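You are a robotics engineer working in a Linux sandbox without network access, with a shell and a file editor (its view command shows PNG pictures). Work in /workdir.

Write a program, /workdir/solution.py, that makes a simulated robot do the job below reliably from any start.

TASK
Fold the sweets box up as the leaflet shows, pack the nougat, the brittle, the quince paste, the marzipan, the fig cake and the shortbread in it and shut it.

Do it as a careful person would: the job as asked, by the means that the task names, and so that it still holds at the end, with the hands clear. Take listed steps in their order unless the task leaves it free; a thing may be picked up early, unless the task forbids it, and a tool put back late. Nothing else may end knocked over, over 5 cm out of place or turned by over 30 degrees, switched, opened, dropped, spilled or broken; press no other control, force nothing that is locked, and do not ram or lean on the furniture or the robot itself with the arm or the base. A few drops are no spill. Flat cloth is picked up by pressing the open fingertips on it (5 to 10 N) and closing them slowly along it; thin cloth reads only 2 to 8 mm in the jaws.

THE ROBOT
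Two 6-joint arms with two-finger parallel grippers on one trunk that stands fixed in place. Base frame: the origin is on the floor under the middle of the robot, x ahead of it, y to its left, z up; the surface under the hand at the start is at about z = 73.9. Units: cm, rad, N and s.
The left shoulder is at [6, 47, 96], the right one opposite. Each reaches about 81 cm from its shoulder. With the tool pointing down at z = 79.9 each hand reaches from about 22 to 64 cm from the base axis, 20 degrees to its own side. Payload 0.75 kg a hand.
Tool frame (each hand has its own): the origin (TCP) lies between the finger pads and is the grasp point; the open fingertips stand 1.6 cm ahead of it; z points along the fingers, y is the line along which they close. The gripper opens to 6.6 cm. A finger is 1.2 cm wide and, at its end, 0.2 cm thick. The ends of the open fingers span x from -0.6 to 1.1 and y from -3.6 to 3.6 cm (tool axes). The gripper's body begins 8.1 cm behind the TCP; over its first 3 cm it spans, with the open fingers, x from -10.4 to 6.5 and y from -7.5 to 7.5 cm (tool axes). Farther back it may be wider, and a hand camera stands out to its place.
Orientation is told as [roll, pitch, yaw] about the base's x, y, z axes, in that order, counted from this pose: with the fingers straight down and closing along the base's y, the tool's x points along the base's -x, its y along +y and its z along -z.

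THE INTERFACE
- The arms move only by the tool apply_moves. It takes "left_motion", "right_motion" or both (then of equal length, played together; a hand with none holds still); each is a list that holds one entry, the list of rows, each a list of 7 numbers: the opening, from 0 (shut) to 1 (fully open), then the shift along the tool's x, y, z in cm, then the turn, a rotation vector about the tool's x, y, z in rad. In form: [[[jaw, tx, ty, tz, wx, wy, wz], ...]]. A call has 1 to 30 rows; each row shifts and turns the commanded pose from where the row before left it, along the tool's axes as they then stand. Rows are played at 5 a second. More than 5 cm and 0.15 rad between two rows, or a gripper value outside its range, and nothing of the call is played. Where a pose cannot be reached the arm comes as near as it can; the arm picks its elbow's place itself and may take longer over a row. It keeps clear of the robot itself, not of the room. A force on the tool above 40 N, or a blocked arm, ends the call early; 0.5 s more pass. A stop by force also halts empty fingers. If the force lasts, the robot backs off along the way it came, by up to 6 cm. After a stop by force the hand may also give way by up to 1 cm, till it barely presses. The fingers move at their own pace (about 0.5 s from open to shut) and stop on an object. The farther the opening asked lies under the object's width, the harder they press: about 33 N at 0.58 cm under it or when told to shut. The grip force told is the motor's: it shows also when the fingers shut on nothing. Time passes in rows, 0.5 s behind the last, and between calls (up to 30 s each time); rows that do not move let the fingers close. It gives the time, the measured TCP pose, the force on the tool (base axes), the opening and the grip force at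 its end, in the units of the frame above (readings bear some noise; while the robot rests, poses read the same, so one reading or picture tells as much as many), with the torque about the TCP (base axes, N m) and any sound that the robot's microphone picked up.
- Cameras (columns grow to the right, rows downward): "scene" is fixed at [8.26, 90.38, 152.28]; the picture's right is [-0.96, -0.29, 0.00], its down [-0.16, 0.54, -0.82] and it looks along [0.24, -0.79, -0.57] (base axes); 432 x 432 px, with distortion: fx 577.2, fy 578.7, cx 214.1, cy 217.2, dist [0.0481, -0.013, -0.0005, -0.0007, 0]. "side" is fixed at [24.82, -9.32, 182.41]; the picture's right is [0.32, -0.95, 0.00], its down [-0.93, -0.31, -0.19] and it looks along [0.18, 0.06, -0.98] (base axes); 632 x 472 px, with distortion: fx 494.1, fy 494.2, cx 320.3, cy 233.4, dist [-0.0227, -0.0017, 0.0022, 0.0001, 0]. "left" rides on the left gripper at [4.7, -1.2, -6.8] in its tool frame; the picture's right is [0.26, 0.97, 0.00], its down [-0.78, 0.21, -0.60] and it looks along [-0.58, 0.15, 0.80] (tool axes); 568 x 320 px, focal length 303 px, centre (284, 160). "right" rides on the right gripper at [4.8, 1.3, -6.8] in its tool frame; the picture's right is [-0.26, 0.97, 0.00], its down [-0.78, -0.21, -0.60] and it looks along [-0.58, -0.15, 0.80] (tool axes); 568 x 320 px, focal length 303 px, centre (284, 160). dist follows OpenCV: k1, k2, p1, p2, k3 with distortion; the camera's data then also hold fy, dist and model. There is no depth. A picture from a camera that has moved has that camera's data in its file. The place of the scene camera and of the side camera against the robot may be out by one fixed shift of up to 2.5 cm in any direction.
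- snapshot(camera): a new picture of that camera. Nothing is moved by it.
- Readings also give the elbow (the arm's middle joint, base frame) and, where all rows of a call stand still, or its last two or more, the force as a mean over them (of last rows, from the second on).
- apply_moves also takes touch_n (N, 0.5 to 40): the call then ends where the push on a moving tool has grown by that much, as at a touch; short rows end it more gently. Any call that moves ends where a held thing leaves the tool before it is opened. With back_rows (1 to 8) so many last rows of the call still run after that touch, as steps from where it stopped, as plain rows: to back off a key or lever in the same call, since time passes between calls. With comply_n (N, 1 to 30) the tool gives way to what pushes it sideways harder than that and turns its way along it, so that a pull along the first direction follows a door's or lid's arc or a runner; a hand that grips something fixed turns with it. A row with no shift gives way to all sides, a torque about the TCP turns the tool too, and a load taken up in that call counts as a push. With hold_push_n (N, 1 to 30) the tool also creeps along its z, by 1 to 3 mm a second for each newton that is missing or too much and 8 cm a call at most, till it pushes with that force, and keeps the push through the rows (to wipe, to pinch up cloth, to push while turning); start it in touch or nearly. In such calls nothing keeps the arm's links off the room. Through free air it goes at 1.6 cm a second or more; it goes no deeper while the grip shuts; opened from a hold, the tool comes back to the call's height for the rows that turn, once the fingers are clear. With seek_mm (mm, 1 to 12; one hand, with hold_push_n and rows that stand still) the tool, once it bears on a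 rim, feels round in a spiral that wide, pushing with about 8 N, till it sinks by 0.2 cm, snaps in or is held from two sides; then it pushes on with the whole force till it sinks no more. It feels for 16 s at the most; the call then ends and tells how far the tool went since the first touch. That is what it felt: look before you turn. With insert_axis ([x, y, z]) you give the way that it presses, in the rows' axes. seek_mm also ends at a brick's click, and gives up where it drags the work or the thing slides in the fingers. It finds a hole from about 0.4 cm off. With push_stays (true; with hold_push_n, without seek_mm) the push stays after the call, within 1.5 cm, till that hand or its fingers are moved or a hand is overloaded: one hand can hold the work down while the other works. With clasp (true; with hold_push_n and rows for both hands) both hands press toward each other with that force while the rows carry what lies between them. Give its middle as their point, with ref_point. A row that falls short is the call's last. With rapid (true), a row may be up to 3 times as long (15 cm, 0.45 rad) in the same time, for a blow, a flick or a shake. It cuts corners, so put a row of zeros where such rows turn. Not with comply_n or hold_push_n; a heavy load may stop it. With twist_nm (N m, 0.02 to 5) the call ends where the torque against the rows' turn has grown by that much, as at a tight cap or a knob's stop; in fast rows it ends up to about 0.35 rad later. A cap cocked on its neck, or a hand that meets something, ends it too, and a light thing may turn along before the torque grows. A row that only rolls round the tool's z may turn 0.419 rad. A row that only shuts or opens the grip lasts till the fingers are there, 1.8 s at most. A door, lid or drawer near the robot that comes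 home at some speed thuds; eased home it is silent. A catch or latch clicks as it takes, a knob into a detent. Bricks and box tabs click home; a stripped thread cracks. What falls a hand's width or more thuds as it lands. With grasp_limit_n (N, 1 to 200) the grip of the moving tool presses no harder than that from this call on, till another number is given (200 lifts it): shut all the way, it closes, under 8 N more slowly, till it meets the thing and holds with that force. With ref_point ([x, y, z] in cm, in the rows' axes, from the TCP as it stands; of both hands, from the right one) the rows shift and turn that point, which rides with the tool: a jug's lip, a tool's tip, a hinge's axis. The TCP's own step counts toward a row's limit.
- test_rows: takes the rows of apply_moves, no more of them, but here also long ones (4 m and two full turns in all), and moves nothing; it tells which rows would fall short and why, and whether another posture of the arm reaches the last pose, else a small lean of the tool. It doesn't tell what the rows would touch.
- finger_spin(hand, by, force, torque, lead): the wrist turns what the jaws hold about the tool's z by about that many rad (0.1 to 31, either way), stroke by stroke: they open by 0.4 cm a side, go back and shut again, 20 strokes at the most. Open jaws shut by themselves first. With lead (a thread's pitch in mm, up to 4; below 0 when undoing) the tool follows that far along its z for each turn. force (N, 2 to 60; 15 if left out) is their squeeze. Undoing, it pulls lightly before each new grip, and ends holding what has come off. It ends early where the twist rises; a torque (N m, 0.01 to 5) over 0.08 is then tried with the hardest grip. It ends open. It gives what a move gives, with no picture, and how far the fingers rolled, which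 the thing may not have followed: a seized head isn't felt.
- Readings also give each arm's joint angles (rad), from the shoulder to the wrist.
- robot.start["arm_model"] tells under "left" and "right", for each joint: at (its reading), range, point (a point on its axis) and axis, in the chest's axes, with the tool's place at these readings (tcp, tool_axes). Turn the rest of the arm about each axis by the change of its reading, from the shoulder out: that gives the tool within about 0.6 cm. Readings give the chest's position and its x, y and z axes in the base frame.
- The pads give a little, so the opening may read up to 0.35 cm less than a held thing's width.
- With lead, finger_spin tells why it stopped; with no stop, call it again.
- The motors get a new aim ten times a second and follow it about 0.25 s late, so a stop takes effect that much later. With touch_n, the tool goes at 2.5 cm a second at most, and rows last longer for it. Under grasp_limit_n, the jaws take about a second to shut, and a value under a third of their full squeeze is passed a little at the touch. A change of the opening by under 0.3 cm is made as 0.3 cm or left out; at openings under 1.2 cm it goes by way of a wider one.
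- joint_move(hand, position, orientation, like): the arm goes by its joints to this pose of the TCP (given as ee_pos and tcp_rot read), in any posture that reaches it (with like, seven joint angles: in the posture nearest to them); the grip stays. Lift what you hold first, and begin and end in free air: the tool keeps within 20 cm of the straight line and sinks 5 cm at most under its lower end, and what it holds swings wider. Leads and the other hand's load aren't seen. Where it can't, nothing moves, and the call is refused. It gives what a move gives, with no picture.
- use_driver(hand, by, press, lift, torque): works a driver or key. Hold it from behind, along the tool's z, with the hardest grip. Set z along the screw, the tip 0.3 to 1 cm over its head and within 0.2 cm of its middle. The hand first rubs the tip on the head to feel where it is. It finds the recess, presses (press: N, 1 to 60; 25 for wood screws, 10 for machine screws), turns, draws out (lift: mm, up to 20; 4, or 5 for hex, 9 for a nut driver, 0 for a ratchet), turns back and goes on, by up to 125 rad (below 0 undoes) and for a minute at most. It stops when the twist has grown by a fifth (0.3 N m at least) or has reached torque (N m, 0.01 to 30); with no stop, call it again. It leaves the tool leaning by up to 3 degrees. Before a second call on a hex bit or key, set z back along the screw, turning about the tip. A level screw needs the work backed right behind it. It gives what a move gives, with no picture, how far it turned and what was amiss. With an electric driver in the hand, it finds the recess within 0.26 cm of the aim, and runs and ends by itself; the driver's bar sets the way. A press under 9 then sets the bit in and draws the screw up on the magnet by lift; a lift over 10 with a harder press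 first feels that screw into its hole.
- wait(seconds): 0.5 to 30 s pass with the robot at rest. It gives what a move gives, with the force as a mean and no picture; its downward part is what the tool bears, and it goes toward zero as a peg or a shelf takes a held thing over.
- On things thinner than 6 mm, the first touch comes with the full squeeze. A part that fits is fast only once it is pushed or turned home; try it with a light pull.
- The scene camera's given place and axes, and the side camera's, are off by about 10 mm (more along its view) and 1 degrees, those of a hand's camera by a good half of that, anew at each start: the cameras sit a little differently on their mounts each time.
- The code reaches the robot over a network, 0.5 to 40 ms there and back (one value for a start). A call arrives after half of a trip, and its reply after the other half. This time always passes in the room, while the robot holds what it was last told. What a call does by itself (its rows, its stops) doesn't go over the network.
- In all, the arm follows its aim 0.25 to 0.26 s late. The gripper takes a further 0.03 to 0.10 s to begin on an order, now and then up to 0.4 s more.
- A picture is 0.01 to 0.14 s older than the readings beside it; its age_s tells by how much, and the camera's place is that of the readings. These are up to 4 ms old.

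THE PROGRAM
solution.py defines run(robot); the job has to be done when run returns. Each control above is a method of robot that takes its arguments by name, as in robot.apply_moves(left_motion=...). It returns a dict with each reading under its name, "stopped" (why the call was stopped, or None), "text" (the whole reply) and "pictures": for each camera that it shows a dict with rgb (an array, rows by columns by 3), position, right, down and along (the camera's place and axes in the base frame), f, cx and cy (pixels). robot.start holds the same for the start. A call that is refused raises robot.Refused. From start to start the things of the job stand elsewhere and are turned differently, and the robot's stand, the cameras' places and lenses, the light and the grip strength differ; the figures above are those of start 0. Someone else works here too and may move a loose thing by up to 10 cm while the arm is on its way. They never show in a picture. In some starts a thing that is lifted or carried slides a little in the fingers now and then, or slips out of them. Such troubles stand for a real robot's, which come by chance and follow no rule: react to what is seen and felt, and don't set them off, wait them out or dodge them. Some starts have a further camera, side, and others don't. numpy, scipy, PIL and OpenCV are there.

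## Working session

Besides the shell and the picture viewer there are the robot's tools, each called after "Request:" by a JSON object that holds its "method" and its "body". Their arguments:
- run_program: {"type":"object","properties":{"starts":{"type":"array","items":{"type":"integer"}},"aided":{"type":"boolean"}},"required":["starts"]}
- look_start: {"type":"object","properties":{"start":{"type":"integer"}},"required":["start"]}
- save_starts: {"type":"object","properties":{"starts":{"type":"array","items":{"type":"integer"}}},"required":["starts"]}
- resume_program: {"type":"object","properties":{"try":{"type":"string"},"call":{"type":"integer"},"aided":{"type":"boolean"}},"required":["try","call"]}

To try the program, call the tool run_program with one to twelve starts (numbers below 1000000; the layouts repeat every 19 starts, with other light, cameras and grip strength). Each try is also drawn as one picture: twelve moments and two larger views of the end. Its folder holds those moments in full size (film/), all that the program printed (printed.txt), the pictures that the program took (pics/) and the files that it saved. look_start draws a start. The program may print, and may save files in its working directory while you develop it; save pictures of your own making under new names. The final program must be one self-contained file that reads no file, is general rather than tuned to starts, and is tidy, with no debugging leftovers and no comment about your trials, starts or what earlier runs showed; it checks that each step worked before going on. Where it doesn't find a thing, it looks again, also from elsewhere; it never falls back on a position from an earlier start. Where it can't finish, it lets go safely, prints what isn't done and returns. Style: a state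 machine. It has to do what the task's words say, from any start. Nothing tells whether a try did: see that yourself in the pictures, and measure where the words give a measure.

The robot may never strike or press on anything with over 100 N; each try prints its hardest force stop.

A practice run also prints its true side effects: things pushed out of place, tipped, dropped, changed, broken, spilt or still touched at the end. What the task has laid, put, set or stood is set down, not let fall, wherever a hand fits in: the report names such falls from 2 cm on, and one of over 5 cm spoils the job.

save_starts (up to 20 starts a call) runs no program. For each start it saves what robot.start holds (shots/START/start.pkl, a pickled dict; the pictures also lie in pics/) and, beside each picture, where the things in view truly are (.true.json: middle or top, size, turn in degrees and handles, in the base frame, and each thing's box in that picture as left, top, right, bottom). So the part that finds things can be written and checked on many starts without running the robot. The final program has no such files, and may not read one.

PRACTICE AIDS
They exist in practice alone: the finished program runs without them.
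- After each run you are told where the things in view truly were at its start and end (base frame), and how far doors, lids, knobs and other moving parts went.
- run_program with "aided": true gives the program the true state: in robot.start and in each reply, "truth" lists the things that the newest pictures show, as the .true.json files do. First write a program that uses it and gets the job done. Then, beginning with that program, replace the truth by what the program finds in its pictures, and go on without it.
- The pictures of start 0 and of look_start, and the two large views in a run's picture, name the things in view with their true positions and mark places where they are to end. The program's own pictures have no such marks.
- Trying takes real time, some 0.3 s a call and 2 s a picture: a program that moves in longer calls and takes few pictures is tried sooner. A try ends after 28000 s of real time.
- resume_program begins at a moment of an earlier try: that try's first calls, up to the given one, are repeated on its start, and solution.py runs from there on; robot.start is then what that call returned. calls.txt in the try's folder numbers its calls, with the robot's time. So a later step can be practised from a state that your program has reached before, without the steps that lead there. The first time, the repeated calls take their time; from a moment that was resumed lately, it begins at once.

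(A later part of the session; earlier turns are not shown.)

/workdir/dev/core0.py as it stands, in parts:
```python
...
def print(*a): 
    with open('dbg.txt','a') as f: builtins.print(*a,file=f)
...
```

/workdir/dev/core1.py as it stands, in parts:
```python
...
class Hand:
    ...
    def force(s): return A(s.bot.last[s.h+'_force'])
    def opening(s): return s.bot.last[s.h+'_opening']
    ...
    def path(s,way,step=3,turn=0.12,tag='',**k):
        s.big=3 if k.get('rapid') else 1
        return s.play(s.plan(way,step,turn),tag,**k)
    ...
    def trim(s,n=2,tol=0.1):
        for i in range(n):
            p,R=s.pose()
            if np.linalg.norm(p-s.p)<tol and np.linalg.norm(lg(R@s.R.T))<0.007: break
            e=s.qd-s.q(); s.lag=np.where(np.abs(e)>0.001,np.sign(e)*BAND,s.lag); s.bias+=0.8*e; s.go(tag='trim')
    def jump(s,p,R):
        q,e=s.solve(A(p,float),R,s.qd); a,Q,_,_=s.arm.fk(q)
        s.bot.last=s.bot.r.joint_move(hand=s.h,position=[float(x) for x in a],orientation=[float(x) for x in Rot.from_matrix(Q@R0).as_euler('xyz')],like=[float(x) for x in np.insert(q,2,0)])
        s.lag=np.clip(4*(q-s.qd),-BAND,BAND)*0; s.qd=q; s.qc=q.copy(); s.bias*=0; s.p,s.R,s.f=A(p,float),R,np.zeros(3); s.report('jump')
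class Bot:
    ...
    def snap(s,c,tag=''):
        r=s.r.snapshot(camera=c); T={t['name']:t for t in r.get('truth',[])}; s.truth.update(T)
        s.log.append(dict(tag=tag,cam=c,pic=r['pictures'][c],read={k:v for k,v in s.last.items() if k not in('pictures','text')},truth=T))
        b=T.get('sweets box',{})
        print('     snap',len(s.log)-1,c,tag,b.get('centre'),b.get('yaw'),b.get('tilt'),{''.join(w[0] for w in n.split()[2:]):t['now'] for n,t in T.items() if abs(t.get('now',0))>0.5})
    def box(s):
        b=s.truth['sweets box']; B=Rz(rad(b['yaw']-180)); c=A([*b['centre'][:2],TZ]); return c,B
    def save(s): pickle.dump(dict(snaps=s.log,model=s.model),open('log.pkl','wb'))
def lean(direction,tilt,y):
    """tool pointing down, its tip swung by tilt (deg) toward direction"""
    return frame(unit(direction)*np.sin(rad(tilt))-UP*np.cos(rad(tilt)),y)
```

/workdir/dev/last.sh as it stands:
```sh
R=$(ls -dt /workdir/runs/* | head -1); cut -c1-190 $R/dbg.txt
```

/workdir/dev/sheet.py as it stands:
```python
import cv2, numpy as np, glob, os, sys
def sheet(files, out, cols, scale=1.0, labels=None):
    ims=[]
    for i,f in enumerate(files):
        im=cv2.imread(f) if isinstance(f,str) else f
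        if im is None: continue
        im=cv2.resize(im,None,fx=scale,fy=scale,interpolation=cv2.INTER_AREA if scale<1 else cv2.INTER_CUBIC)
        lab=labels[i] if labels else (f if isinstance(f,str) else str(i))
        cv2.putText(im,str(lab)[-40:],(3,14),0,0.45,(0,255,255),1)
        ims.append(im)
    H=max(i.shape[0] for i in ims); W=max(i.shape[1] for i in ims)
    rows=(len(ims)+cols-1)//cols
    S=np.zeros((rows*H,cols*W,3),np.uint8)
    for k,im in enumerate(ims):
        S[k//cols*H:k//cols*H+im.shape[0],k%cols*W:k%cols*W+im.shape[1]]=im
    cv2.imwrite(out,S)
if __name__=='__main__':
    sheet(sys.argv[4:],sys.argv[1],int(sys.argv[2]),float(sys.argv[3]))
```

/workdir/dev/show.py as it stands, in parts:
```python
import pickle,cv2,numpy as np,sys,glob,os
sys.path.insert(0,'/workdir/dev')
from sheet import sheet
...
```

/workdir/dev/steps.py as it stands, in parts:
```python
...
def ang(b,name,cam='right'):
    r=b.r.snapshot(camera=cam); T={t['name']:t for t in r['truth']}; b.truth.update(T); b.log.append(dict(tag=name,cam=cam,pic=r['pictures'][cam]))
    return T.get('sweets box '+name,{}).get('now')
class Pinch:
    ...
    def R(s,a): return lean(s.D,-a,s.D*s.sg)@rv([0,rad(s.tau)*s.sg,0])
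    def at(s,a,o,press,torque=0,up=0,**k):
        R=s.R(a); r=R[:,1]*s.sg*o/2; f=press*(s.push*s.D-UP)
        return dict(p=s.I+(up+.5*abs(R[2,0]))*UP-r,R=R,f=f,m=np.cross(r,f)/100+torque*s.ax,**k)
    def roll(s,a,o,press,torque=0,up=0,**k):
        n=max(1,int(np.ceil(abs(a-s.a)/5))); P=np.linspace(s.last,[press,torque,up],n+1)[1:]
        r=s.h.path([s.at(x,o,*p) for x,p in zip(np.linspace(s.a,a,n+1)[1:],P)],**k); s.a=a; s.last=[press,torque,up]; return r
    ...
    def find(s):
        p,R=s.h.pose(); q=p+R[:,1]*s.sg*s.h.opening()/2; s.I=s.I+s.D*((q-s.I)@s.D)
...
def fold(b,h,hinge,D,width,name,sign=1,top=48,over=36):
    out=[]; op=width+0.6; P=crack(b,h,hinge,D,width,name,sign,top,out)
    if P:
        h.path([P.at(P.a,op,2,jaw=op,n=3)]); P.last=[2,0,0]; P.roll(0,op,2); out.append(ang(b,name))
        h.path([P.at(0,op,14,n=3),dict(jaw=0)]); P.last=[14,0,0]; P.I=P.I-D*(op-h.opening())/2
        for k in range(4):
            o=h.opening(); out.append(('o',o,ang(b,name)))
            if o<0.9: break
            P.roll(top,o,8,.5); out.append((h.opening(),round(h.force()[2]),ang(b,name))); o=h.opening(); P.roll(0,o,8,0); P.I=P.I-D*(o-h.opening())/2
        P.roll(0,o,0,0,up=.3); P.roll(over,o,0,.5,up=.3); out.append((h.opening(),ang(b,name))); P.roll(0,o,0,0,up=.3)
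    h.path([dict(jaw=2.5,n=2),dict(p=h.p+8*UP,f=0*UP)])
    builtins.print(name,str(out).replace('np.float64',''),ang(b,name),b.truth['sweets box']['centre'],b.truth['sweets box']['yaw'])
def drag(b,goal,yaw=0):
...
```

```bash
cd /workdir; bash dev/last.sh | head -48
```

```text
     snap 0 right  [44.8, -15.0, 74.1] -179.0 0 {}
 13.1 r  [ 34.3 -41.   76.3] e [0.5 0.2 0.8] [ 0.8 -0.9  0.3] F [1. 1. 2.] j 5.7 0.1 
 13.9 r trim [ 34.  -41.1  75.7] e [0.1 0.1 0.1] [ 0.5 -0.6 -0.4] F [2. 0. 2.] j 5.7 0.0 
 14.6 r trim [ 33.8 -41.3  75.5] e [-0.1 -0.1 -0. ] [-0.1  0.1 -0. ] F [-3. -2.  1.] j 5.7 0.0 
 15.3 r  [ 33.7 -41.2  74.5] e [-0.2 -0.  -0. ] [-0.1  0.5  0. ] F [-3. -1.  2.] j 5.7 0.0 
 16.2 r trim [ 33.9 -41.   74.5] e [ 0.   0.2 -0.1] [ 0.3 -0.   0.1] F [-1.  0.  2.] j 5.7 0.1 
 18.1 r  [ 33.9 -41.   74.1] e [0.  0.2 0.1] [ 0.1 -0.   0.1] F [-6. -0. 12.] j 4.78 1.9 
 24.4 r  [ 33.9 -41.   74.1] e [0.  0.2 0. ] [0.  0.2 0. ] F [-1.  2. 18.] j 4.77 11.9 
 25.7 r  [ 34.7 -41.   75.5] e [ 0.2  0.2 -0.4] [-1.3 -0.8  1.5] F [-6.  2. 13.] j 3.28 0.1 
 26.9 r  [ 34.2 -41.2  76.1] e [ 0.1  0.  -0.1] [-0.4 -0.6  1.9] F [ 4.  2. -2.] j 5.09 0.0 
 28.0 r  [ 34.3 -41.4  83.9] e [ 0.2 -0.2 -0.3] [-1.8 -0.3  0. ] F [ 1. -0. -3.] j 5.1 0.0 
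 29.9 r  [ 33.6 -41.4  82.4] e [ 0.3 -0.2  0.2] [-0.3 -0.4 -0.4] F [ 4. -0. -2.] j 5.1 0.1 
 33.8 r  [ 45.7 -51.3  75.3] e [-0.   0.4 -0.3] [ 0.3  0.4 -0.3] F [ 1. -0.  2.] j 5.7 0.2 
 34.5 r trim [ 45.7 -51.6  75.2] e [-0.   0.1 -0.3] [0.2 0.3 0.1] F [ 3. -1. -3.] j 5.7 0.1 
 35.3 r trim [ 45.6 -51.8  75.5] e [-0.1 -0.2 -0.1] [-0.4  0.3 -0.4] F [ 3. -1. -3.] j 5.7 0.0 
 36.1 r  [ 45.7 -51.7  74.6] e [-0. -0.  0.] [-0.1  0.1 -0.1] F [-0. -0.  2.] j 5.7 0.1 
 38.0 r  [ 45.8 -51.5  74.1] e [0.1 0.2 0. ] [-0.2 -0.3  0.3] F [-2.  0. 12.] j 4.99 7.4 
 44.4 r  [ 45.8 -51.5  74.1] e [0.1 0.1 0. ] [-1.2 -0.3  0.6] F [ 0.  3. 23.] j 4.98 12.0 
 45.5 r  [ 45.5 -50.   75.1] e [-0.2  0.8 -0.8] [ 2.9 -1.3 -2.1] F [-4. -1.  2.] j 2.32 0.1 
 46.7 r  [ 46.4 -51.1  76.5] e [ 0.7 -0.1  0.3] [-0.3 -1.5  0.6] F [ 4.  2. -4.] j 5.1 0.1 
 47.9 r  [ 46.4 -51.1  84.7] e [ 0.7 -0.1  0.4] [-0.4 -1.6  0.6] F [-0. -1. -3.] j 5.1 0.1 
 49.8 r  [ 45.7 -52.   82.3] e [ 0.  -0.3  0.1] [-1.  -0.1 -0.1] F [-4.  1.  1.] j 5.1 0.0 
 53.8 r  [ 57.5 -42.   76. ] e [ 0.2 -0.5  0.4] [-1.1 -0.6 -0.8] F [ 1. -0.  2.] j 5.7 0.0 
 54.5 r trim [ 57.4 -41.6  75.5] e [ 0.1 -0.1 -0.1] [-0.5 -0.1 -0.1] F [-6. -0.  1.] j 5.7 0.2 
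 55.3 r trim [ 57.4 -41.5  75.5] e [ 0.1  0.  -0.1] [ 0.  -0.1  0.2] F [ 6.  1. -3.] j 5.7 0.0 
 56.0 r  [ 57.2 -41.4  74.5] e [-0.1  0.1 -0.1] [0.2 0.1 0.1] F [-1. -0.  2.] j 5.7 0.1 
 56.8 r trim [ 57.4 -41.4  74.5] e [ 0.1  0.1 -0. ] [0.  0.1 0.2] F [-8.  0.  2.] j 5.7 0.2 
 58.9 r  [ 57.7 -41.6  74.1] e [ 0.4 -0.1  0.1] [-0.4 -0.7  0.3] F [-1.  0.  9.] j 4.94 6.1 
 65.2 r  [ 57.7 -41.6  74.1] e [ 0.4 -0.1  0. ] [-0.9 -0.8  0.3] F [-4.  1. 21.] j 4.94 12.2 
 67.4 r  [ 56.2 -41.3  74.8] e [-0.8  0.2 -1.2] [ 0.4 12.7  0.6] F [-0. -0. -0.] j 0.0 2.4 
 68.6 r  [ 58.5 -41.1  75.8] e [ 0.4  0.4 -0.4] [ 0.6 10.2  0.3] F [-6. -0.  8.] j 5.09 0.0 
 69.8 r  [ 59.9 -41.1  82.8] e [ 1.9  0.4 -1.4] [ 0.3 10.6  0.4] F [-0.  1. -3.] j 5.1 0.0 
UNREACHABLE right [ 58.48 -41.5   83.06] 0.7
UNREACHABLE right [ 58.59 -41.5   82.77] 1.43
UNREACHABLE right [ 58.7  -41.5   82.49] 1.98
UNREACHABLE right [ 58.81 -41.5   82.2 ] 2.42
 71.8 r  [ 60.6 -43.4  81.1] e [ 1.8 -1.9 -1.1] [-5.1  9.7  1.8] F [-11.  -1.   1.] j 5.1 0.0 
UNREACHABLE right [ 58.81 -41.5   82.  ] 2.42
UNREACHABLE right [ 57.22 -39.13  81.94] 2.35
UNREACHABLE right [ 55.63 -36.75  81.88] 2.28
UNREACHABLE right [ 54.04 -34.38  81.82] 2.21
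UNREACHABLE right [ 52.45 -32.    81.77] 2.15
UNREACHABLE right [ 50.86 -29.63  81.71] 2.09
UNREACHABLE right [ 49.27 -27.25  81.65] 2.03
UNREACHABLE right [ 47.68 -24.88  81.59] 1.98
UNREACHABLE right [ 46.09 -22.5   81.53] 1.93
UNREACHABLE right [ 44.5  -20.13  81.47] 1.89
UNREACHABLE right [ 42.91 -17.75  81.41] 1.86
```

```bash
cd /workdir; sed -n '18,22p;44,50p' runs/024_start17/calls.txt | cut -c1-260; python3 - <<'E'
import pickle,numpy as np
np.set_printoptions(precision=2,suppress=True)
m=pickle.load(open('shots/17/start.pkl','rb'))['arm_model']
print(m['right']['range'])
E
```

```text
18 24.4 s apply_moves
19 25.7 s apply_moves
20 25.7 s snapshot
21 26.9 s apply_moves
22 28.0 s apply_moves
44 67.4 s apply_moves
45 67.5 s snapshot
46 68.6 s apply_moves
47 69.8 s apply_moves
48 71.8 s apply_moves
49 71.9 s snapshot
50 76.4 s apply_moves
[[-3.05433, 3.05433], [-1.81514, 1.22173], [0.0, 0.0], [0.03491, 3.10669], [-3.05433, 3.05433], [-1.8326, 2.19911], [-3.05433, 3.05433]]
```

```bash
cd /workdir; cat > solution.py <<'E'
import sys; sys.path.insert(0,'/workdir/dev')
from steps import *
def earpinch(b,hinge,D,name,sg=1,press=12,grip=10,top=50,h=None,width=5.92):
    h=h or b.R; c,B=b.box(); D=B@A(D); out=[]
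    op=6.6; o=6.6; P=Pinch(h,c+B@A([*hinge,.3])+.35*D,D,sg); ln=np.degrees(0.27/o)
    h.path([dict(p=h.p*[1,1,0]+82*UP,jaw=op),P.at(-ln,op,0,up=7),P.at(-ln,op,0,up=1.5)]); h.trim(); h.path([P.at(-ln,op,0,up=.5)]); h.trim(1)
    h.path([P.at(-ln,op,0,n=2),P.at(-ln,op,press,n=4)]); P.a=-ln
    h.path([dict(jaw=0)],grasp_limit_n=grip); out+=[h.opening()]
    P.find(); o=h.opening(); P.last=[press,0,0]
    r=h.path([P.at(a,o,np.interp(a,[10,45],[press,press*.6]),.05) for a in np.arange(5,top+1,7.5)],turn=.145); P.a=top
    out.append((r['stopped'],h.opening(),ang(b,name,h.h),round(h.force()[2])))
    P.find(); h.path([P.at(P.a,o,0,n=2,up=.3),P.at(P.a,op,0,jaw=op,n=2,up=.5)],grasp_limit_n=200)
    h.path([dict(p=h.p+8*UP,f=0*UP)]); h.path([P.at(0,op,0,up=8)])
    builtins.print(name,str(out).replace('np.float64',''),ang(b,name,h.h),(b.box()[0]-c)[:2])
def run(robot):
    b=Bot(robot,17); b.R.jump(b.R.p+2*UP,lean(A([1.,0,0]),0,[0,1,0])); b.snap('side'); b.snap('right')
    earpinch(b,(-12.6,9.85),(0,-1,0),'right front ear',sg=-1)
    c,B=b.box(); W=lambda u,v,z:c+B@A([u,v,z]); R=b.R; L=b.L
    if b.truth['sweets box right front ear']['now']>8:
        Rr=lean(B[:,1],20,B[:,1]); R.path([dict(p=W(-12,-2,8),R=Rr,jaw=0),dict(p=W(-12,-2,1))],grasp_limit_n=200); R.trim(1); R.path([dict(p=W(-12,-2,.3),n=2),dict(f=-12*UP,n=3)])
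        Rl=lean(-B[:,1],45,B[:,1]); arc=lambda a,r=4.2:W(-12.6,9.85+r*np.cos(rad(a))+.35*np.sin(rad(a)),.15+r*np.sin(rad(a))-.35*np.cos(rad(a)))
        L.path([dict(p=W(-12.6,18,12),R=Rl,jaw=0),dict(p=W(-12.6,18,1))]); L.trim(); L.path([dict(p=W(-12.6,18,.3)),dict(p=W(-12.6,15,.3))])
        a0=10
        for top,hold in ((60,0),(60,10),(90,0),(90,10),(120,0),(120,10),(150,0),(150,10)):
            L.path([dict(p=arc(a)) for a in np.arange(a0,top+1,(top-a0)/8)]); x=ang(b,'right front ear')
            if hold: robot.wait(seconds=hold)
            L.path([dict(p=arc(a)) for a in np.linspace(top,a0,8)]); builtins.print(top,hold,x,ang(b,'right front ear'))
        b.snap('scene'); L.path([dict(p=W(-12.6,20,3)),dict(p=W(-12.6,20,12))]); R.path([dict(f=0*UP,n=2),dict(p=R.p+8*UP)])
        robot.wait(seconds=20); builtins.print(ang(b,'right front ear'))
    b.snap('scene'); b.save()
E
```

```text
(no output)
```

Request:
{"method": "resume_program", "body": {"try": "024_start17", "call": 22, "aided": true}}

```text
start 17: the program ran to its end; ended at 51 s after 17 calls; force stops 0; side effects: none; picture: runs/025_start17/film.png
truly, at the start (base frame, cm): sweets box middle [41.2, -15.1, 74.0], turned -179.0 degrees; nougat middle [28.4, 10.8, 74.8], turned 5.0 degrees; sweets box inside top [41.2, -15.3, 74.2], turned -179.0 degrees; brittle middle [29.3, 21.3, 74.8], turned -24.0 degrees; quince paste middle [39.0, 9.9, 74.8], turned -4.0 degrees; marzipan middle [40.4, 23.0, 74.8], turned -30.0 degrees; fig cake middle [56.7, 9.2, 74.8], turned 20.0 degrees; shortbread middle [48.5, 11.5, 74.8], turned 36.0 degrees; sweets box inner wall middle [40.9, 3.0, 74.0], turned to 0.0 degrees (shut 90.0, open 0.0); sweets box right side middle [28.6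, -15.4, 74.0], turned to 0.0 degrees (shut 90.0, open 0.0); sweets box wall top middle [40.9, 0.3, 74.0], turned to -0.0 degrees (shut 90.0, open 0.0); sweets box right front ear middle [28.4, -2.6, 74.0], turned to -0.0 degrees (shut 90.0, open 0.0); sweets box front wall middle [41.0, -2.5, 74.0], turned to -0.0 degrees (shut 90.0, open 0.0); sweets box right back ear middle [28.8, -27.9, 74.0], turned to 0.0 degrees (shut 90.0, open 0.0); sweets box back wall middle [41.4, -27.8, 74.0], turned to -0.0 degrees (shut 90.0, open 0.0); sweets box left side middle [53.8, -14.9, 74.0], turned to 0.0 degrees (shut 90.0, open 0.0)
truly, at the end (base frame, cm): sweets box middle [45.8, -15.3, 74.1], turned -179.0 degrees; nougat middle [28.4, 10.8, 74.8], turned 5.0 degrees; sweets box inside top [45.8, -15.5, 74.2], turned -179.0 degrees; brittle middle [29.3, 21.3, 74.8], turned -24.0 degrees; quince paste middle [39.0, 9.9, 74.8], turned -4.0 degrees; marzipan middle [40.4, 23.0, 74.8], turned -30.0 degrees; fig cake middle [56.7, 9.2, 74.8], turned 20.0 degrees; shortbread middle [48.5, 11.5, 74.8], turned 36.0 degrees; sweets box right front ear middle [32.9, -2.9, 74.1], turned to 0.0 degrees (shut 90.0, open 0.0); sweets box front wall middle [45.5, -2.7, 74.1], turned to 0.3 degrees (shut 90.0, open 0.0); sweets box wall top middle [45.4, 0.1, 74.1], turned to 0.0 degrees (shut 90.0, open 0.0); sweets box inner wall middle [45.4, 2.8, 74.1], turned to 0.0 degrees (shut 90.0, open 0.0); sweets box right side middle [33.2, -15.7, 74.1], turned to -0.0 degrees (shut 90.0, open 0.0); sweets box left front ear middle [58.1, -2.3, 74.1], turned to 0.5 degrees (shut 90.0, open 0.0); sweets box right back ear middle [33.5, -28.2, 74.1], turned to 0.0 degrees (shut 90.0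, open 0.0); sweets box left side middle [58.4, -15.0, 74.1], turned to 0.0 degrees (shut 90.0, open 0.0)
truly, parts that move: sweets box inner wall turns from 90 (shut) to 0 (open) degrees: 0 at the start, 0 to 0 on the way, 0 at the end; sweets box right side turns from 90 (shut) to 0 (open) degrees: 0 at the start, 0 to 0 on the way, -0 at the end; sweets box wall top turns from 90 (shut) to 0 (open) degrees: -0 at the start, -0 to -0 on the way, 0 at the end; sweets box right front ear turns from 90 (shut) to 0 (open) degrees: -0 at the start, -0 to 0.4 on the way, 0 at the end; sweets box front wall turns from 90 (shut) to 0 (open) degrees: -0 at the start, -0 to 0.3 on the way, 0.3 at the end; sweets box right back ear turns from 90 (shut) to 0 (open) degrees: 0 at the start, 0 to 0 on the way, 0 at the end; sweets box back wall turns from 90 (shut) to 0 (open) degrees: -0 at the start, -0.1 to -0 on the way, -0 at the end; sweets box left side turns from 90 (shut) to 0 (open) degrees: 0 at the start, 0 to 0 on the way, 0 at the end
right front ear [6.08, (None, 3.04, 0.0, 2)] 0.0 [0.1 0.3]
```

```bash
cd /workdir; bash dev/last.sh; cat runs/009_start17/solution.py | head -50; grep -n "SEG" -A14 dev/blankfit.py | head -40
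```

```text
 29.8 r jump [ 34.  -41.5  85.3] e [-0.2 -0.1 -0.6] [-0.3  1.2 -0.5] F [ 4.  0. -2.] j 5.1 0.0 
     snap 0 side  [45.7, -15.6, 74.1] -180.0 0 {'rlw': 20.6}
     snap 1 right  [45.7, -15.6, 74.1] -180.0 0 {'rlw': 20.6}
 33.9 r  [32.8 -3.3 74.6] e [-0.3 -0.5 -1. ] [-1.   0.6 -0.2] F [1. 1. 2.] j 6.59 0.1 
 34.6 r trim [32.8 -3.2 74.9] e [-0.3 -0.4 -0.7] [-1.   0.6  0.2] F [ 0.  0. -3.] j 6.59 0.0 
 35.4 r trim [33.1 -2.8 75.4] e [ 0.   0.  -0.2] [ 0.  -0.2 -0.1] F [ 2.  2. -3.] j 6.59 0.1 
 36.1 r  [33.2 -2.7 74.7] e [0.1 0.1 0.2] [ 0.2 -0.2 -0. ] F [-4. -6.  2.] j 6.59 0.1 
 36.8 r trim [33.1 -2.6 74.6] e [-0.   0.2  0. ] [ 0.6 -0.   0.1] F [-0. -1.  2.] j 6.59 0.1 
 38.7 r  [33.1 -2.7 74. ] e [-0.   0.1 -0.1] [ 0.8  0.7 -0.1] F [-0. -1. 18.] j 6.59 0.0 
 44.2 r  [33.1 -2.9 73.9] e [-0.  -0.1 -0.2] [ 0.6  0.8 -0.5] F [-0. -1. 20.] j 6.08 9.2 
 46.1 r  [32.7 -4.8 75.4] e [-0.4 -0.8 -1.2] [-2.7 -1.5  1.9] F [1. 1. 2.] j 3.04 0.1 
 47.5 r  [33.3 -3.9 77. ] e [ 0.2 -0.2 -0.3] [-0.5 -0.1 -0.4] F [-0. -1. -4.] j 6.58 0.0 
 48.7 r  [33.2 -3.8 85.2] e [ 0.1 -0.1  0. ] [ 0.  -0.2 -0.6] F [-0. -0. -3.] j 6.58 0.1 
 51.0 r  [33.2 -2.5 82.3] e [ 0.1 -0.   0.1] [ 0.4 -0.3 -0.1] F [-4. -6.  1.] j 6.58 0.0 
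     snap 4 scene  [45.8, -15.3, 74.1] -179.0 0 {}
import sys; sys.path.insert(0,'/workdir/dev')
from core1 import *
def pinch(b,H,hinge,out,width,grip,press,name,ln=3,s=None,flip=1):
    h=b.R; c,B=b.box(); D=-(B@A([*out,0])); Hh=c+B@A([*hinge,0.3]); s=6.6-width-0.35 if s is None else s
    RR=lean(D,ln,D*flip); I=Hh+s*D
    h.path([dict(p=h.p*[1,1,0]+80*UP,jaw=6.6),dict(p=I-3.3*RR[:,1]*flip+2*UP,R=RR)]); h.trim(); h.go(I-3.3*RR[:,1]*flip+.6*UP); h.trim(); h.go(I-3.3*RR[:,1]*flip,f=[0,0,-press])
    h.path([dict(jaw=0,n=3)],grasp_limit_n=grip)
    p,R=h.pose(); I=p+R[:,1]*flip*h.opening()/2; out=[]
    for a in range(0,60,3):
        RR=lean(D,-a,D*flip); h.go(I-h.opening()/2*RR[:,1]*flip,RR,turn=0.04); r=b.r.snapshot(camera='right'); T={t['name']:t for t in r['truth']}; b.truth.update(T)
        out.append((a,T.get('sweets box '+name,{}).get('now'),h.opening(),b.last['right_finger_force'],b.last['right_torque']))
        if h.opening()<width-0.9: break
    h.path([dict(jaw=6.6,n=2)]); h.go(h.p+5*UP,f=[0,0,0]); b.snap('right')
    builtins.print(name,grip,press,[(o[0],o[1],o[2]) for o in out],b.truth.get('sweets box '+name,{}).get('now')); print(out)
def run(robot):
    b=Bot(robot,17); L,R=b.L,b.R
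    b.snap('right')
    pinch(b,R,(-10.15,-2),(-1,0),4.89,28,25,'right side')
    pinch(b,R,(-9.7,-26),(-1,0),4.12,14,15,'right lid wing')
    pinch(b,R,(-12.3,-9.85),(0,-1),5.6,10,12,'right back ear')
    b.save()
10:SEG=A([[0,20.3,4.0,20.3],[4.2,20.65,7.2,20.65],[7.6,20.3,9.85,20.3],[9.85,20.3,9.85,15.9],
11- [10.5,15.75,13.9,15.75],[13.9,15.75,14.9,13.9],[14.9,13.9,14.9,10.1],[15.05,9.8,15.05,-9.8],[14.9,-10.1,14.9,-13.5],[14.9,-13.5,13.9,-15.4],[13.9,-15.4,10.5,-15.4],
12- [10.2,-15.8,11.6,-16.6],[11.6,-16.6,13.0,-18.4],[13.0,-18.4,13.8,-20.3],[13.8,-20.5,13.8,-32.3],[13.8,-32.3,9.9,-33.7],[9.2,-34.6,8.1,-38.5],[8.1,-38.5,0,-38.5],
13- [7.5,9.3,4.0,9.3],[4.0,9.75,7.5,9.75],[10.2,15.0,10.2,10.2],[10.5,10.2,10.5,15.0],[10.1,-10.2,10.1,-15.0],[10.5,-15.0,10.5,-10.2]])
14:SEG[18]=[4.0,9.3,7.5,9.3]; SEG[19]=[7.5,9.75,4.0,9.75]
15:def samples(SEG,step=0.5):
16-    out=[]
17:    for k,s in enumerate(SEG):
18-        L=np.hypot(*(s[2:]-s[:2])); n=max(2,int(L/step))
19-        for t in (np.arange(n)+.5)/n:
20-            for sg in(1,-1): out.append((k,t,sg))
21-    return A(out)
22:SM=samples(SEG); K=SM[:,0].astype(int)
23:def pts(SEG):
24:    s=SEG[K]; p=s[:,:2]+SM[:,1:2]*(s[:,2:]-s[:,:2]); d=s[:,2:]-s[:,:2]; n=np.c_[-d[:,1],d[:,0]]/np.linalg.norm(d,axis=1)[:,None]
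25-    m=np.c_[SM[:,2],np.ones(len(SM))]
26-    return np.c_[p*m,0*K],np.c_[n*m,0*K]
27-def proj(pos,R,P,f=303.4):
28-    q=(P-pos)@R.T; return q[:,:2]/np.maximum(q[:,2:],.5)*f+[283.5,159.5]
29-def fmask(mt,o):
30-    M=np.zeros((320,568),np.uint8)
31-    for sg in(-1,1):
32-        V=A([[-.5,0,1.6],[.5,0,1.6],[.5,.17,1.6],[-3,.6,-5.5],[1.9,3.4,-5.5],[2.4,0.5,-5.5],[-3,3.4,-5.5],[2,2,-3],[2.8,3.4,-4.5]]); V[:,1]=sg*(V[:,1]+o/2)
33-        cv2.fillConvexPoly(M,cv2.convexHull(proj(*mt,V).astype(np.int32)),1)
34-    return cv2.dilate(M,np.ones((7,7)))
35-def search(im,M,pos,R,P,N,rng):
36-    uv=proj(pos,R,P); T=np.cross(N,[0,0,1]); t=proj(pos,R,P+T*.1)-uv; n=np.c_[t[:,1],-t[:,0]]; n/=np.linalg.norm(n,axis=1)[:,None]+1e-9
37-    n*=np.sign(((proj(pos,R,P+N*.1)-uv)*n).sum(1))[:,None]
38-    ts=np.arange(-rng,rng+.1,.5); X=uv[:,None]+ts[None,:,None]*n[:,None]
--
61:P,N=pts(SEG); rs=np.random.default_rng(0)
62-for v in V:
63-    best=[(fit(v,np.r_[0,0,0,rs.normal(size=3)*.05*(i>0)],(36,24,16,10,6,4),P,N),v['x']) for i in range(3)]
64-    fit(v,max(best,key=lambda b:b[0])[1],(4,3),P,N)
65:S0=SEG.copy(); Nn=S0[:,2:]-S0[:,:2]; Nn=np.c_[-Nn[:,1],Nn[:,0]]/np.linalg.norm(Nn,axis=1)[:,None]
66-for it in range(8):
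67-    rows=[];rhs=[]
68-    for v in V:
69-        ok=v['ok']; 
70-        if ok.sum()<30 or np.median(np.abs(v['r']))>1: continue
```

```bash
cd /workdir; cat > solution.py <<'E'
import sys; sys.path.insert(0,'/workdir/dev')
from steps import *
def P_(*a): builtins.print(*[str(x).replace('np.float64','') for x in a])
def ratchet(b,hinge,D,width,name,sg=1,h=None):
    h=h or b.R; c,B=b.box(); D=B@A(D); H=c+B@A([*hinge,.3]); op=min(6.6,width+1.6)
    P=Pinch(h,H+.7*D,D,sg)
    h.path([dict(p=h.p*[1,1,0]+84*UP,jaw=op),P.at(0,op,0,up=9),P.at(0,op,0,up=1)],grasp_limit_n=200); h.trim()
    for k in range(4):
        a0=ang(b,name); o=min(op,.7+width*np.cos(rad(a0))+.3)
        P.I=H+.7*D; h.path([P.at(0,op,0,up=.3),P.at(0,o,0,up=.3,jaw=o,n=2),P.at(0,o,0,n=1),P.at(0,o,14,n=3)]); out=[]
        for g in (6,10,14):
            h.path([dict(jaw=0)],grasp_limit_n=g); out.append((g,h.opening(),ang(b,name)))
        P_('close',a0,out); P.find(); o=h.opening()
        if o<1.5: break
        P.a=0; P.last=[14,0,0]; P.roll(45,o,10,.2); P_('rolled',h.opening(),ang(b,name),h.force(),b.last['right_torque'])
        o=h.opening(); P.find(); h.path([P.at(45,o,0,up=.3,n=2),P.at(45,op,0,up=.4,jaw=op,n=3)],grasp_limit_n=200); P.last=[0,0,.4]; P.roll(0,op,0,up=.4)
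    h.path([P.at(0,o,0,up=1,n=2)],grasp_limit_n=200); o=.3
    def at(a): R=P.R(a); return dict(p=H-.15*UP-R[:,2]*1.2,R=R)
    for top,hold in ((0,0),(0,10),(25,0),(25,10),(45,0),(45,10)):
        h.path([at(0),dict(jaw=0,n=2),at(top)]); x=ang(b,name); t=b.last['right_torque']; o=h.opening()
        if hold: b.r.wait(seconds=hold)
        h.path([at(0),dict(p=H+1.6*UP,jaw=6.6,n=3)]); P_(top,hold,x,o,t,'rest',ang(b,name))
    h.path([dict(p=h.p+9*UP)])
def run(robot):
    b=Bot(robot,17); b.R.jump(b.R.p+2*UP,lean(A([1.,0,0]),0,[1,0,0])); b.snap('side'); b.snap('right')
    ratchet(b,(-9.7,-26),(1,0,0),4.12,'right lid wing')
    b.snap('scene'); robot.wait(seconds=20); P_(ang(b,'right lid wing','side')); b.save()
E
```

```text
(no output)
```

Request:
{"method": "resume_program", "body": {"try": "024_start17", "call": 22, "aided": true}}

```text
start 17: the program ran to its end; ended at 154 s after 70 calls; force stops 0; side effects: none; picture: runs/026_start17/film.png
truly, at the start (base frame, cm): sweets box middle [41.2, -15.1, 74.0], turned -179.0 degrees; nougat middle [28.4, 10.8, 74.8], turned 5.0 degrees; sweets box inside top [41.2, -15.3, 74.2], turned -179.0 degrees; brittle middle [29.3, 21.3, 74.8], turned -24.0 degrees; quince paste middle [39.0, 9.9, 74.8], turned -4.0 degrees; marzipan middle [40.4, 23.0, 74.8], turned -30.0 degrees; fig cake middle [56.7, 9.2, 74.8], turned 20.0 degrees; shortbread middle [48.5, 11.5, 74.8], turned 36.0 degrees; sweets box inner wall middle [40.9, 3.0, 74.0], turned to 0.0 degrees (shut 90.0, open 0.0); sweets box right side middle [28.6, -15.4, 74.0], turned to 0.0 degrees (shut 90.0, open 0.0); sweets box wall top middle [40.9, 0.3, 74.0], turned to -0.0 degrees (shut 90.0, open 0.0); sweets box right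 front ear middle [28.4, -2.6, 74.0], turned to -0.0 degrees (shut 90.0, open 0.0); sweets box front wall middle [41.0, -2.5, 74.0], turned to -0.0 degrees (shut 90.0, open 0.0); sweets box right back ear middle [28.8, -27.9, 74.0], turned to 0.0 degrees (shut 90.0, open 0.0); sweets box back wall middle [41.4, -27.8, 74.0], turned to -0.0 degrees (shut 90.0, open 0.0); sweets box left side middle [53.8, -14.9, 74.0], turned to 0.0 degrees (shut 90.0, open 0.0)
truly, at the end (base frame, cm): sweets box middle [45.6, -16.0, 74.1], turned -180.0 degrees; nougat middle [28.4, 10.8, 74.8], turned 5.0 degrees; sweets box inside top [45.6, -16.1, 74.2], turned -180.0 degrees; brittle middle [29.3, 21.3, 74.8], turned -24.0 degrees; quince paste middle [39.0, 9.9, 74.8], turned -4.0 degrees; marzipan middle [40.4, 23.0, 74.8], turned -30.0 degrees; fig cake middle [56.7, 9.2, 74.8], turned 20.0 degrees; shortbread middle [48.5, 11.5, 74.8], turned 36.0 degrees; sweets box right lid wing middle [35.5, -41.0, 76.0], turned to 79.9 degrees (shut 90.0, open 0.0); sweets box lid middle [45.6, -40.7, 74.1], turned to -0.1 degrees (shut 90.0, open 0.0); sweets box right back ear middle [33.0, -28.5, 74.1], turned to 0.4 degrees (shut 90.0, open 0.0); sweets box lid flap middle [45.6, -52.4, 74.1], turned to 0.2 degrees (shut 90.0, open 0.0); sweets box back wall middle [45.6, -28.6, 74.1], turned to 0.1 degrees (shut 90.0, open 0.0); sweets box inner wall middle [45.6, 2.2, 74.1], turned to 0.0 degrees (shut 90.0, open 0.0); sweets box left lid wing middle [57.2, -41.0, 74.1], turned to 0.3 degrees (shut 90.0, open 0.0); sweets box wall top middle [45.6, -0.6, 74.1], turned to 0.0 degrees (shut 90.0, open 0.0)
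truly, parts that move: sweets box inner wall turns from 90 (shut) to 0 (open) degrees: 0 at the start, 0 to 0 on the way, 0 at the end; sweets box right side turns from 90 (shut) to 0 (open) degrees: 0 at the start, 0 to 0 on the way, 0 at the end; sweets box wall top turns from 90 (shut) to 0 (open) degrees: -0 at the start, -0 to -0 on the way, 0 at the end; sweets box right front ear turns from 90 (shut) to 0 (open) degrees: -0 at the start, -0 to 0.3 on the way, 0.3 at the end; sweets box front wall turns from 90 (shut) to 0 (open) degrees: -0 at the start, -0 to -0 on the way, -0 at the end; sweets box right back ear turns from 90 (shut) to 0 (open) degrees: 0 at the start, 0 to 0.5 on the way, 0.4 at the end; sweets box back wall turns from 90 (shut) to 0 (open) degrees: -0 at the start, -0.1 to 0.1 on the way, 0.1 at the end; sweets box left side turns from 90 (shut) to 0 (open) degrees: 0 at the start, 0 to 0 on the way, 0 at the end
close 20.6 [(6, 4.26, 20.6), (10, 4.26, 20.7), (14, 4.22, 21.5)]
rolled 3.46 67.6 [-8.6  0.5 22.3] [-0.03, -0.23, -0.12]
close 36.6 [(6, 3.5, 36.4), (10, 3.02, 45.5), (14, 2.06, 57.1)]
rolled 1.04 114.6 [-4.5  0.5 20.1] [-0.04, -1.06, -0.1]
close 60.6 [(6, 1.42, 81.8), (10, 1.28, 83.3), (14, 0.91, 88.6)]
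0 0 87.8 0.19 [0.01, -0.21, -0.03] rest 60.7
0 10 88.6 0.19 [-0.06, 0.0, 0.0] rest 60.6
25 0 112.8 0.19 [-0.09, -0.26, 0.04] rest 62.0
25 10 113.8 0.19 [0.15, -0.17, -0.13] rest 67.1
45 0 133.8 0.19 [0.0, -0.18, -0.03] rest 71.5
45 10 134.1 0.19 [-0.01, -0.21, 0.01] rest 79.9
79.9
```

```bash
cd /workdir
cat > solution.py <<'E'
import sys; sys.path.insert(0,'/workdir/dev')
from steps import *
def P_(*a): builtins.print(*[str(x).replace('np.float64','') for x in a])
def compass(h,D,sg,inner,outer,press,**k):
    d=outer-inner; o=np.linalg.norm(d); a=np.degrees(np.arctan2(d[2],-d@D)); R=lean(D,-a,D*sg); f=-press*UP
    return dict(p=(inner+outer)/2,R=R,jaw=min(6.6,o),f=f,m=np.cross(-d/2,f)/100,**k)
def flat(b,hinge,D,width,name,sg=1):
    h=b.R; c,B=b.box(); D=B@A(D); H=c+B@A([*hinge,.3]); I=H+(width+.6)*D; r=2.8
    O=lambda a,off=.2:H+r*(-D*np.cos(rad(a))+UP*np.sin(rad(a)))+off*(-D*np.sin(rad(a))-UP*np.cos(rad(a)))
    C=lambda a,press,up=0,**k:compass(h,D,sg,I+up*UP,O(a)+up*UP,press,**k)
    a0=72
    h.path([dict(p=h.p*[1,1,0]+86*UP),C(a0,0,8),C(a0,0,1)],grasp_limit_n=200); h.trim()
    for top,hold in ((150,0),(175,0),(175,10),(175,30)):
        h.path([C(a0,0,n=2),C(a0,12,n=3)]+[C(a,12) for a in np.linspace(a0,top,10)]); x=ang(b,name); t=h.force(),h.opening(),b.last['right_finger_force']
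        if hold: b.r.wait(seconds=hold)
        h.path([C(a,12) for a in np.linspace(top,a0,8)]+[C(a0,0,.5)]); P_(top,hold,x,t,'rest',ang(b,name))
    h.path([C(a0,0,8)])
    a=ang(b,name); R=lambda a:lean(D,90-a,D*sg); at=lambda a,r=1.5:dict(p=H-.15*UP-R(a)[:,2]*r,R=R(a))
    h.path([dict(at(a,9),jaw=3),at(a)])
    for top,hold in ((50,0),(50,20)):
        h.path([dict(jaw=0,n=2),at(top)]); x=ang(b,name); t=h.force(),b.last['right_torque']
        if hold: b.r.wait(seconds=hold)
        h.path([at(90),dict(jaw=4,n=2)]); P_('back',top,hold,x,t,'rest',ang(b,name))
    h.path([dict(p=h.p+9*UP)])
def crack(b,hinge,D0,w,name,sg=1,angs=(10,22,34,45),press=18,grip=15):
  h=b.R
  for k in range(3):
    c,B=b.box(); D=B@A(D0); out=[]; op=min(6.6,w+1.6); ln=np.degrees(0.29/w)
    P=Pinch(h,c+B@A([*hinge,.3])+(op-w)/2*D,D,sg); s=P.at(-ln,op,0,up=8); h.path([dict(p=h.p*[1,1,0]+max(82,h.p[2])*UP,jaw=op)],grasp_limit_n=200); h.jump(s['p'],s['R'])
    h.path([P.at(-ln,op,0,up=1.5)]); h.trim(); h.path([P.at(-ln,op,0,up=.5)]); h.trim(1); o=w-.1
    h.path([P.at(-ln,op,0,n=2),P.at(-ln,op,4,n=1),dict(jaw=o,n=2)]); P.a=-ln; P.I=P.I-D*(op-o)/2; out.append((h.opening(),b.last['right_finger_force']))
    h.path([P.at(-ln,o,press,n=3)]); h.path([dict(jaw=0)],grasp_limit_n=grip); out+=[h.opening()]
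    P.find(); o=h.opening()
    r=h.path([P.at(a,o,np.interp(a,[10,45],[press,press*.6]),.1) for a in angs],turn=.44,step=14,rapid=True); P.a=angs[-1]
    out.append((r['stopped'],h.opening(),ang(b,name),round(h.force()[2])))
    P.find(); o=h.opening(); h.path([P.at(P.a,o,0,up=.3,n=2),P.at(P.a,op,0,jaw=op,n=2,up=.4)],grasp_limit_n=200)
    h.path([dict(p=h.p+8*UP,f=0*UP)]); a=ang(b,name)
    P_(name,out,a,(b.box()[0]-c)[:2])
    if a and a>8: break
def run(robot):
    b=Bot(robot,17); b.R.jump(b.R.p+2*UP,lean(A([1.,0,0]),0,[1,0,0])); b.snap('side'); b.snap('right')
    flat(b,(-9.7,-26),(1,0,0),4.12,'right lid wing')
    crack(b,(0,-34.35),(0,1,0),4.14,'lid flap')
    crack(b,(-10.15,-2),(1,0,0),4.89,'right side')
    crack(b,(9.7,-26),(-1,0,0),4.12,'left lid wing',sg=-1)
    b.snap('scene'); b.save()
E
```

```text
(no output)
```

Request:
{"method": "resume_program", "body": {"try": "026_start17", "call": 70, "aided": true}}

```text
start 17: the program ran to its end; ended at 347 s after 143 calls; force stops 0; side effects: none; picture: runs/027_start17/film.png
truly, at the start (base frame, cm): sweets box middle [41.2, -15.1, 74.0], turned -179.0 degrees; nougat middle [28.4, 10.8, 74.8], turned 5.0 degrees; sweets box inside top [41.2, -15.3, 74.2], turned -179.0 degrees; brittle middle [29.3, 21.3, 74.8], turned -24.0 degrees; quince paste middle [39.0, 9.9, 74.8], turned -4.0 degrees; marzipan middle [40.4, 23.0, 74.8], turned -30.0 degrees; fig cake middle [56.7, 9.2, 74.8], turned 20.0 degrees; shortbread middle [48.5, 11.5, 74.8], turned 36.0 degrees; sweets box inner wall middle [40.9, 3.0, 74.0], turned to 0.0 degrees (shut 90.0, open 0.0); sweets box right side middle [28.6, -15.4, 74.0], turned to 0.0 degrees (shut 90.0, open 0.0); sweets box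 wall top middle [40.9, 0.3, 74.0], turned to -0.0 degrees (shut 90.0, open 0.0); sweets box right front ear middle [28.4, -2.6, 74.0], turned to -0.0 degrees (shut 90.0, open 0.0); sweets box front wall middle [41.0, -2.5, 74.0], turned to -0.0 degrees (shut 90.0, open 0.0); sweets box right back ear middle [28.8, -27.9, 74.0], turned to 0.0 degrees (shut 90.0, open 0.0); sweets box back wall middle [41.4, -27.8, 74.0], turned to -0.0 degrees (shut 90.0, open 0.0); sweets box left side middle [53.8, -14.9, 74.0], turned to 0.0 degrees (shut 90.0, open 0.0)
truly, at the end (base frame, cm): sweets box middle [46.7, -15.5, 74.1], turned -174.0 degrees; nougat middle [28.4, 10.8, 74.8], turned 5.0 degrees; sweets box inside top [46.8, -15.6, 74.2], turned -174.0 degrees; brittle middle [29.3, 21.3, 74.8], turned -24.0 degrees; quince paste middle [39.0, 9.9, 74.8], turned -4.0 degrees; marzipan middle [40.4, 23.0, 74.8], turned -30.0 degrees; fig cake middle [56.7, 9.2, 74.8], turned 20.0 degrees; shortbread middle [48.5, 11.5, 74.8], turned 36.0 degrees; sweets box left lid wing middle [61.0, -39.1, 74.1], turned to 0.0 degrees (shut 90.0, open 0.0); sweets box lid middle [49.4, -40.1, 74.0], turned to 0.0 degrees (shut 90.0, open 0.0); sweets box left back ear middle [60.6, -26.6, 74.1], turned to 0.0 degrees (shut 90.0, open 0.0); sweets box lid flap middle [50.6, -51.6, 74.1], turned to 0.8 degrees (shut 90.0, open 0.0); sweets box leaflet middle [74.8, -26.1, 87.2], turned -86.0 degrees; sweets box back wall middle [48.1, -28.0, 74.1], turned to -0.0 degrees (shut 90.0, open 0.0); sweets box inner wall middle [44.8, 2.6, 74.1], turned to 0.0 degrees (shut 90.0, open 0.0); sweets box right lid wing middle [38.5, -41.5, 75.5], turned to 50.3 degrees (shut 90.0, open 0.0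)
truly, parts that move: sweets box inner wall turns from 90 (shut) to 0 (open) degrees: 0 at the start, 0 to 0 on the way, 0 at the end; sweets box right side turns from 90 (shut) to 0 (open) degrees: 0 at the start, 0 to 45.1 on the way, 15.7 at the end; sweets box wall top turns from 90 (shut) to 0 (open) degrees: -0 at the start, -0 to -0 on the way, 0 at the end; sweets box right front ear turns from 90 (shut) to 0 (open) degrees: -0 at the start, -0 to 0.5 on the way, 0.5 at the end; sweets box front wall turns from 90 (shut) to 0 (open) degrees: -0 at the start, -0 to 0.4 on the way, 0.3 at the end; sweets box right back ear turns from 90 (shut) to 0 (open) degrees: 0 at the start, 0 to 0.5 on the way, 0.3 at the end; sweets box back wall turns from 90 (shut) to 0 (open) degrees: -0 at the start, -0.1 to 0.2 on the way, -0 at the end; sweets box left side turns from 90 (shut) to 0 (open) degrees: 0 at the start, 0 to 0 on the way, 0 at the end
150 0 55.5 (array([-2.4,  1.4, 14. ]), 2.54, 0.1) rest 55.5
175 0 54.2 (array([0.6, 0.6, 8. ]), 1.89, 0.0) rest 53.0
175 10 50.7 (array([1.8, 1.7, 7.2]), 1.89, 0.0) rest 50.2
175 30 48.3 (array([1.4, 0.9, 7.6]), 1.89, 0.1) rest 47.2
back 50 0 47.1 (array([-1.6, -0.2, -4.1]), [0.0, -0.08, 0.08]) rest 50.3
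back 50 20 50.3 (array([ 2.1, -0.3,  2.7]), [0.01, 0.16, -0.04]) rest 50.3
lid flap [(4.18, 4.5), 4.14, (None, 0.93, 0.2, 7)] 0.0 [0. 0.]
lid flap [(4.06, 1.0), 3.81, (None, 0.0, 0.0, 7)] 0.1 [ 0.2 -0.3]
lid flap [(4.05, 1.0), 3.94, (None, 0.0, 0.0, 6)] 0.8 [-0.5 -0.7]
right side [(4.94, 3.2), 4.91, (None, 4.61, 45.1, 24)] 15.7 [-0.6 -0.1]
left lid wing [(3.98, 0.4), 3.66, (None, 0.0, 0.0, 1)] 0.1 [-0.4  0.3]
left lid wing [(4.02, 0.1), 0.0, (None, 0.0, -0.0, 24)] 0.0 [-0.2  0.5]
left lid wing [(4.03, 0.1), 3.74, (None, 0.0, 0.0, 1)] 0.0 [ 0.  -0.1]
```

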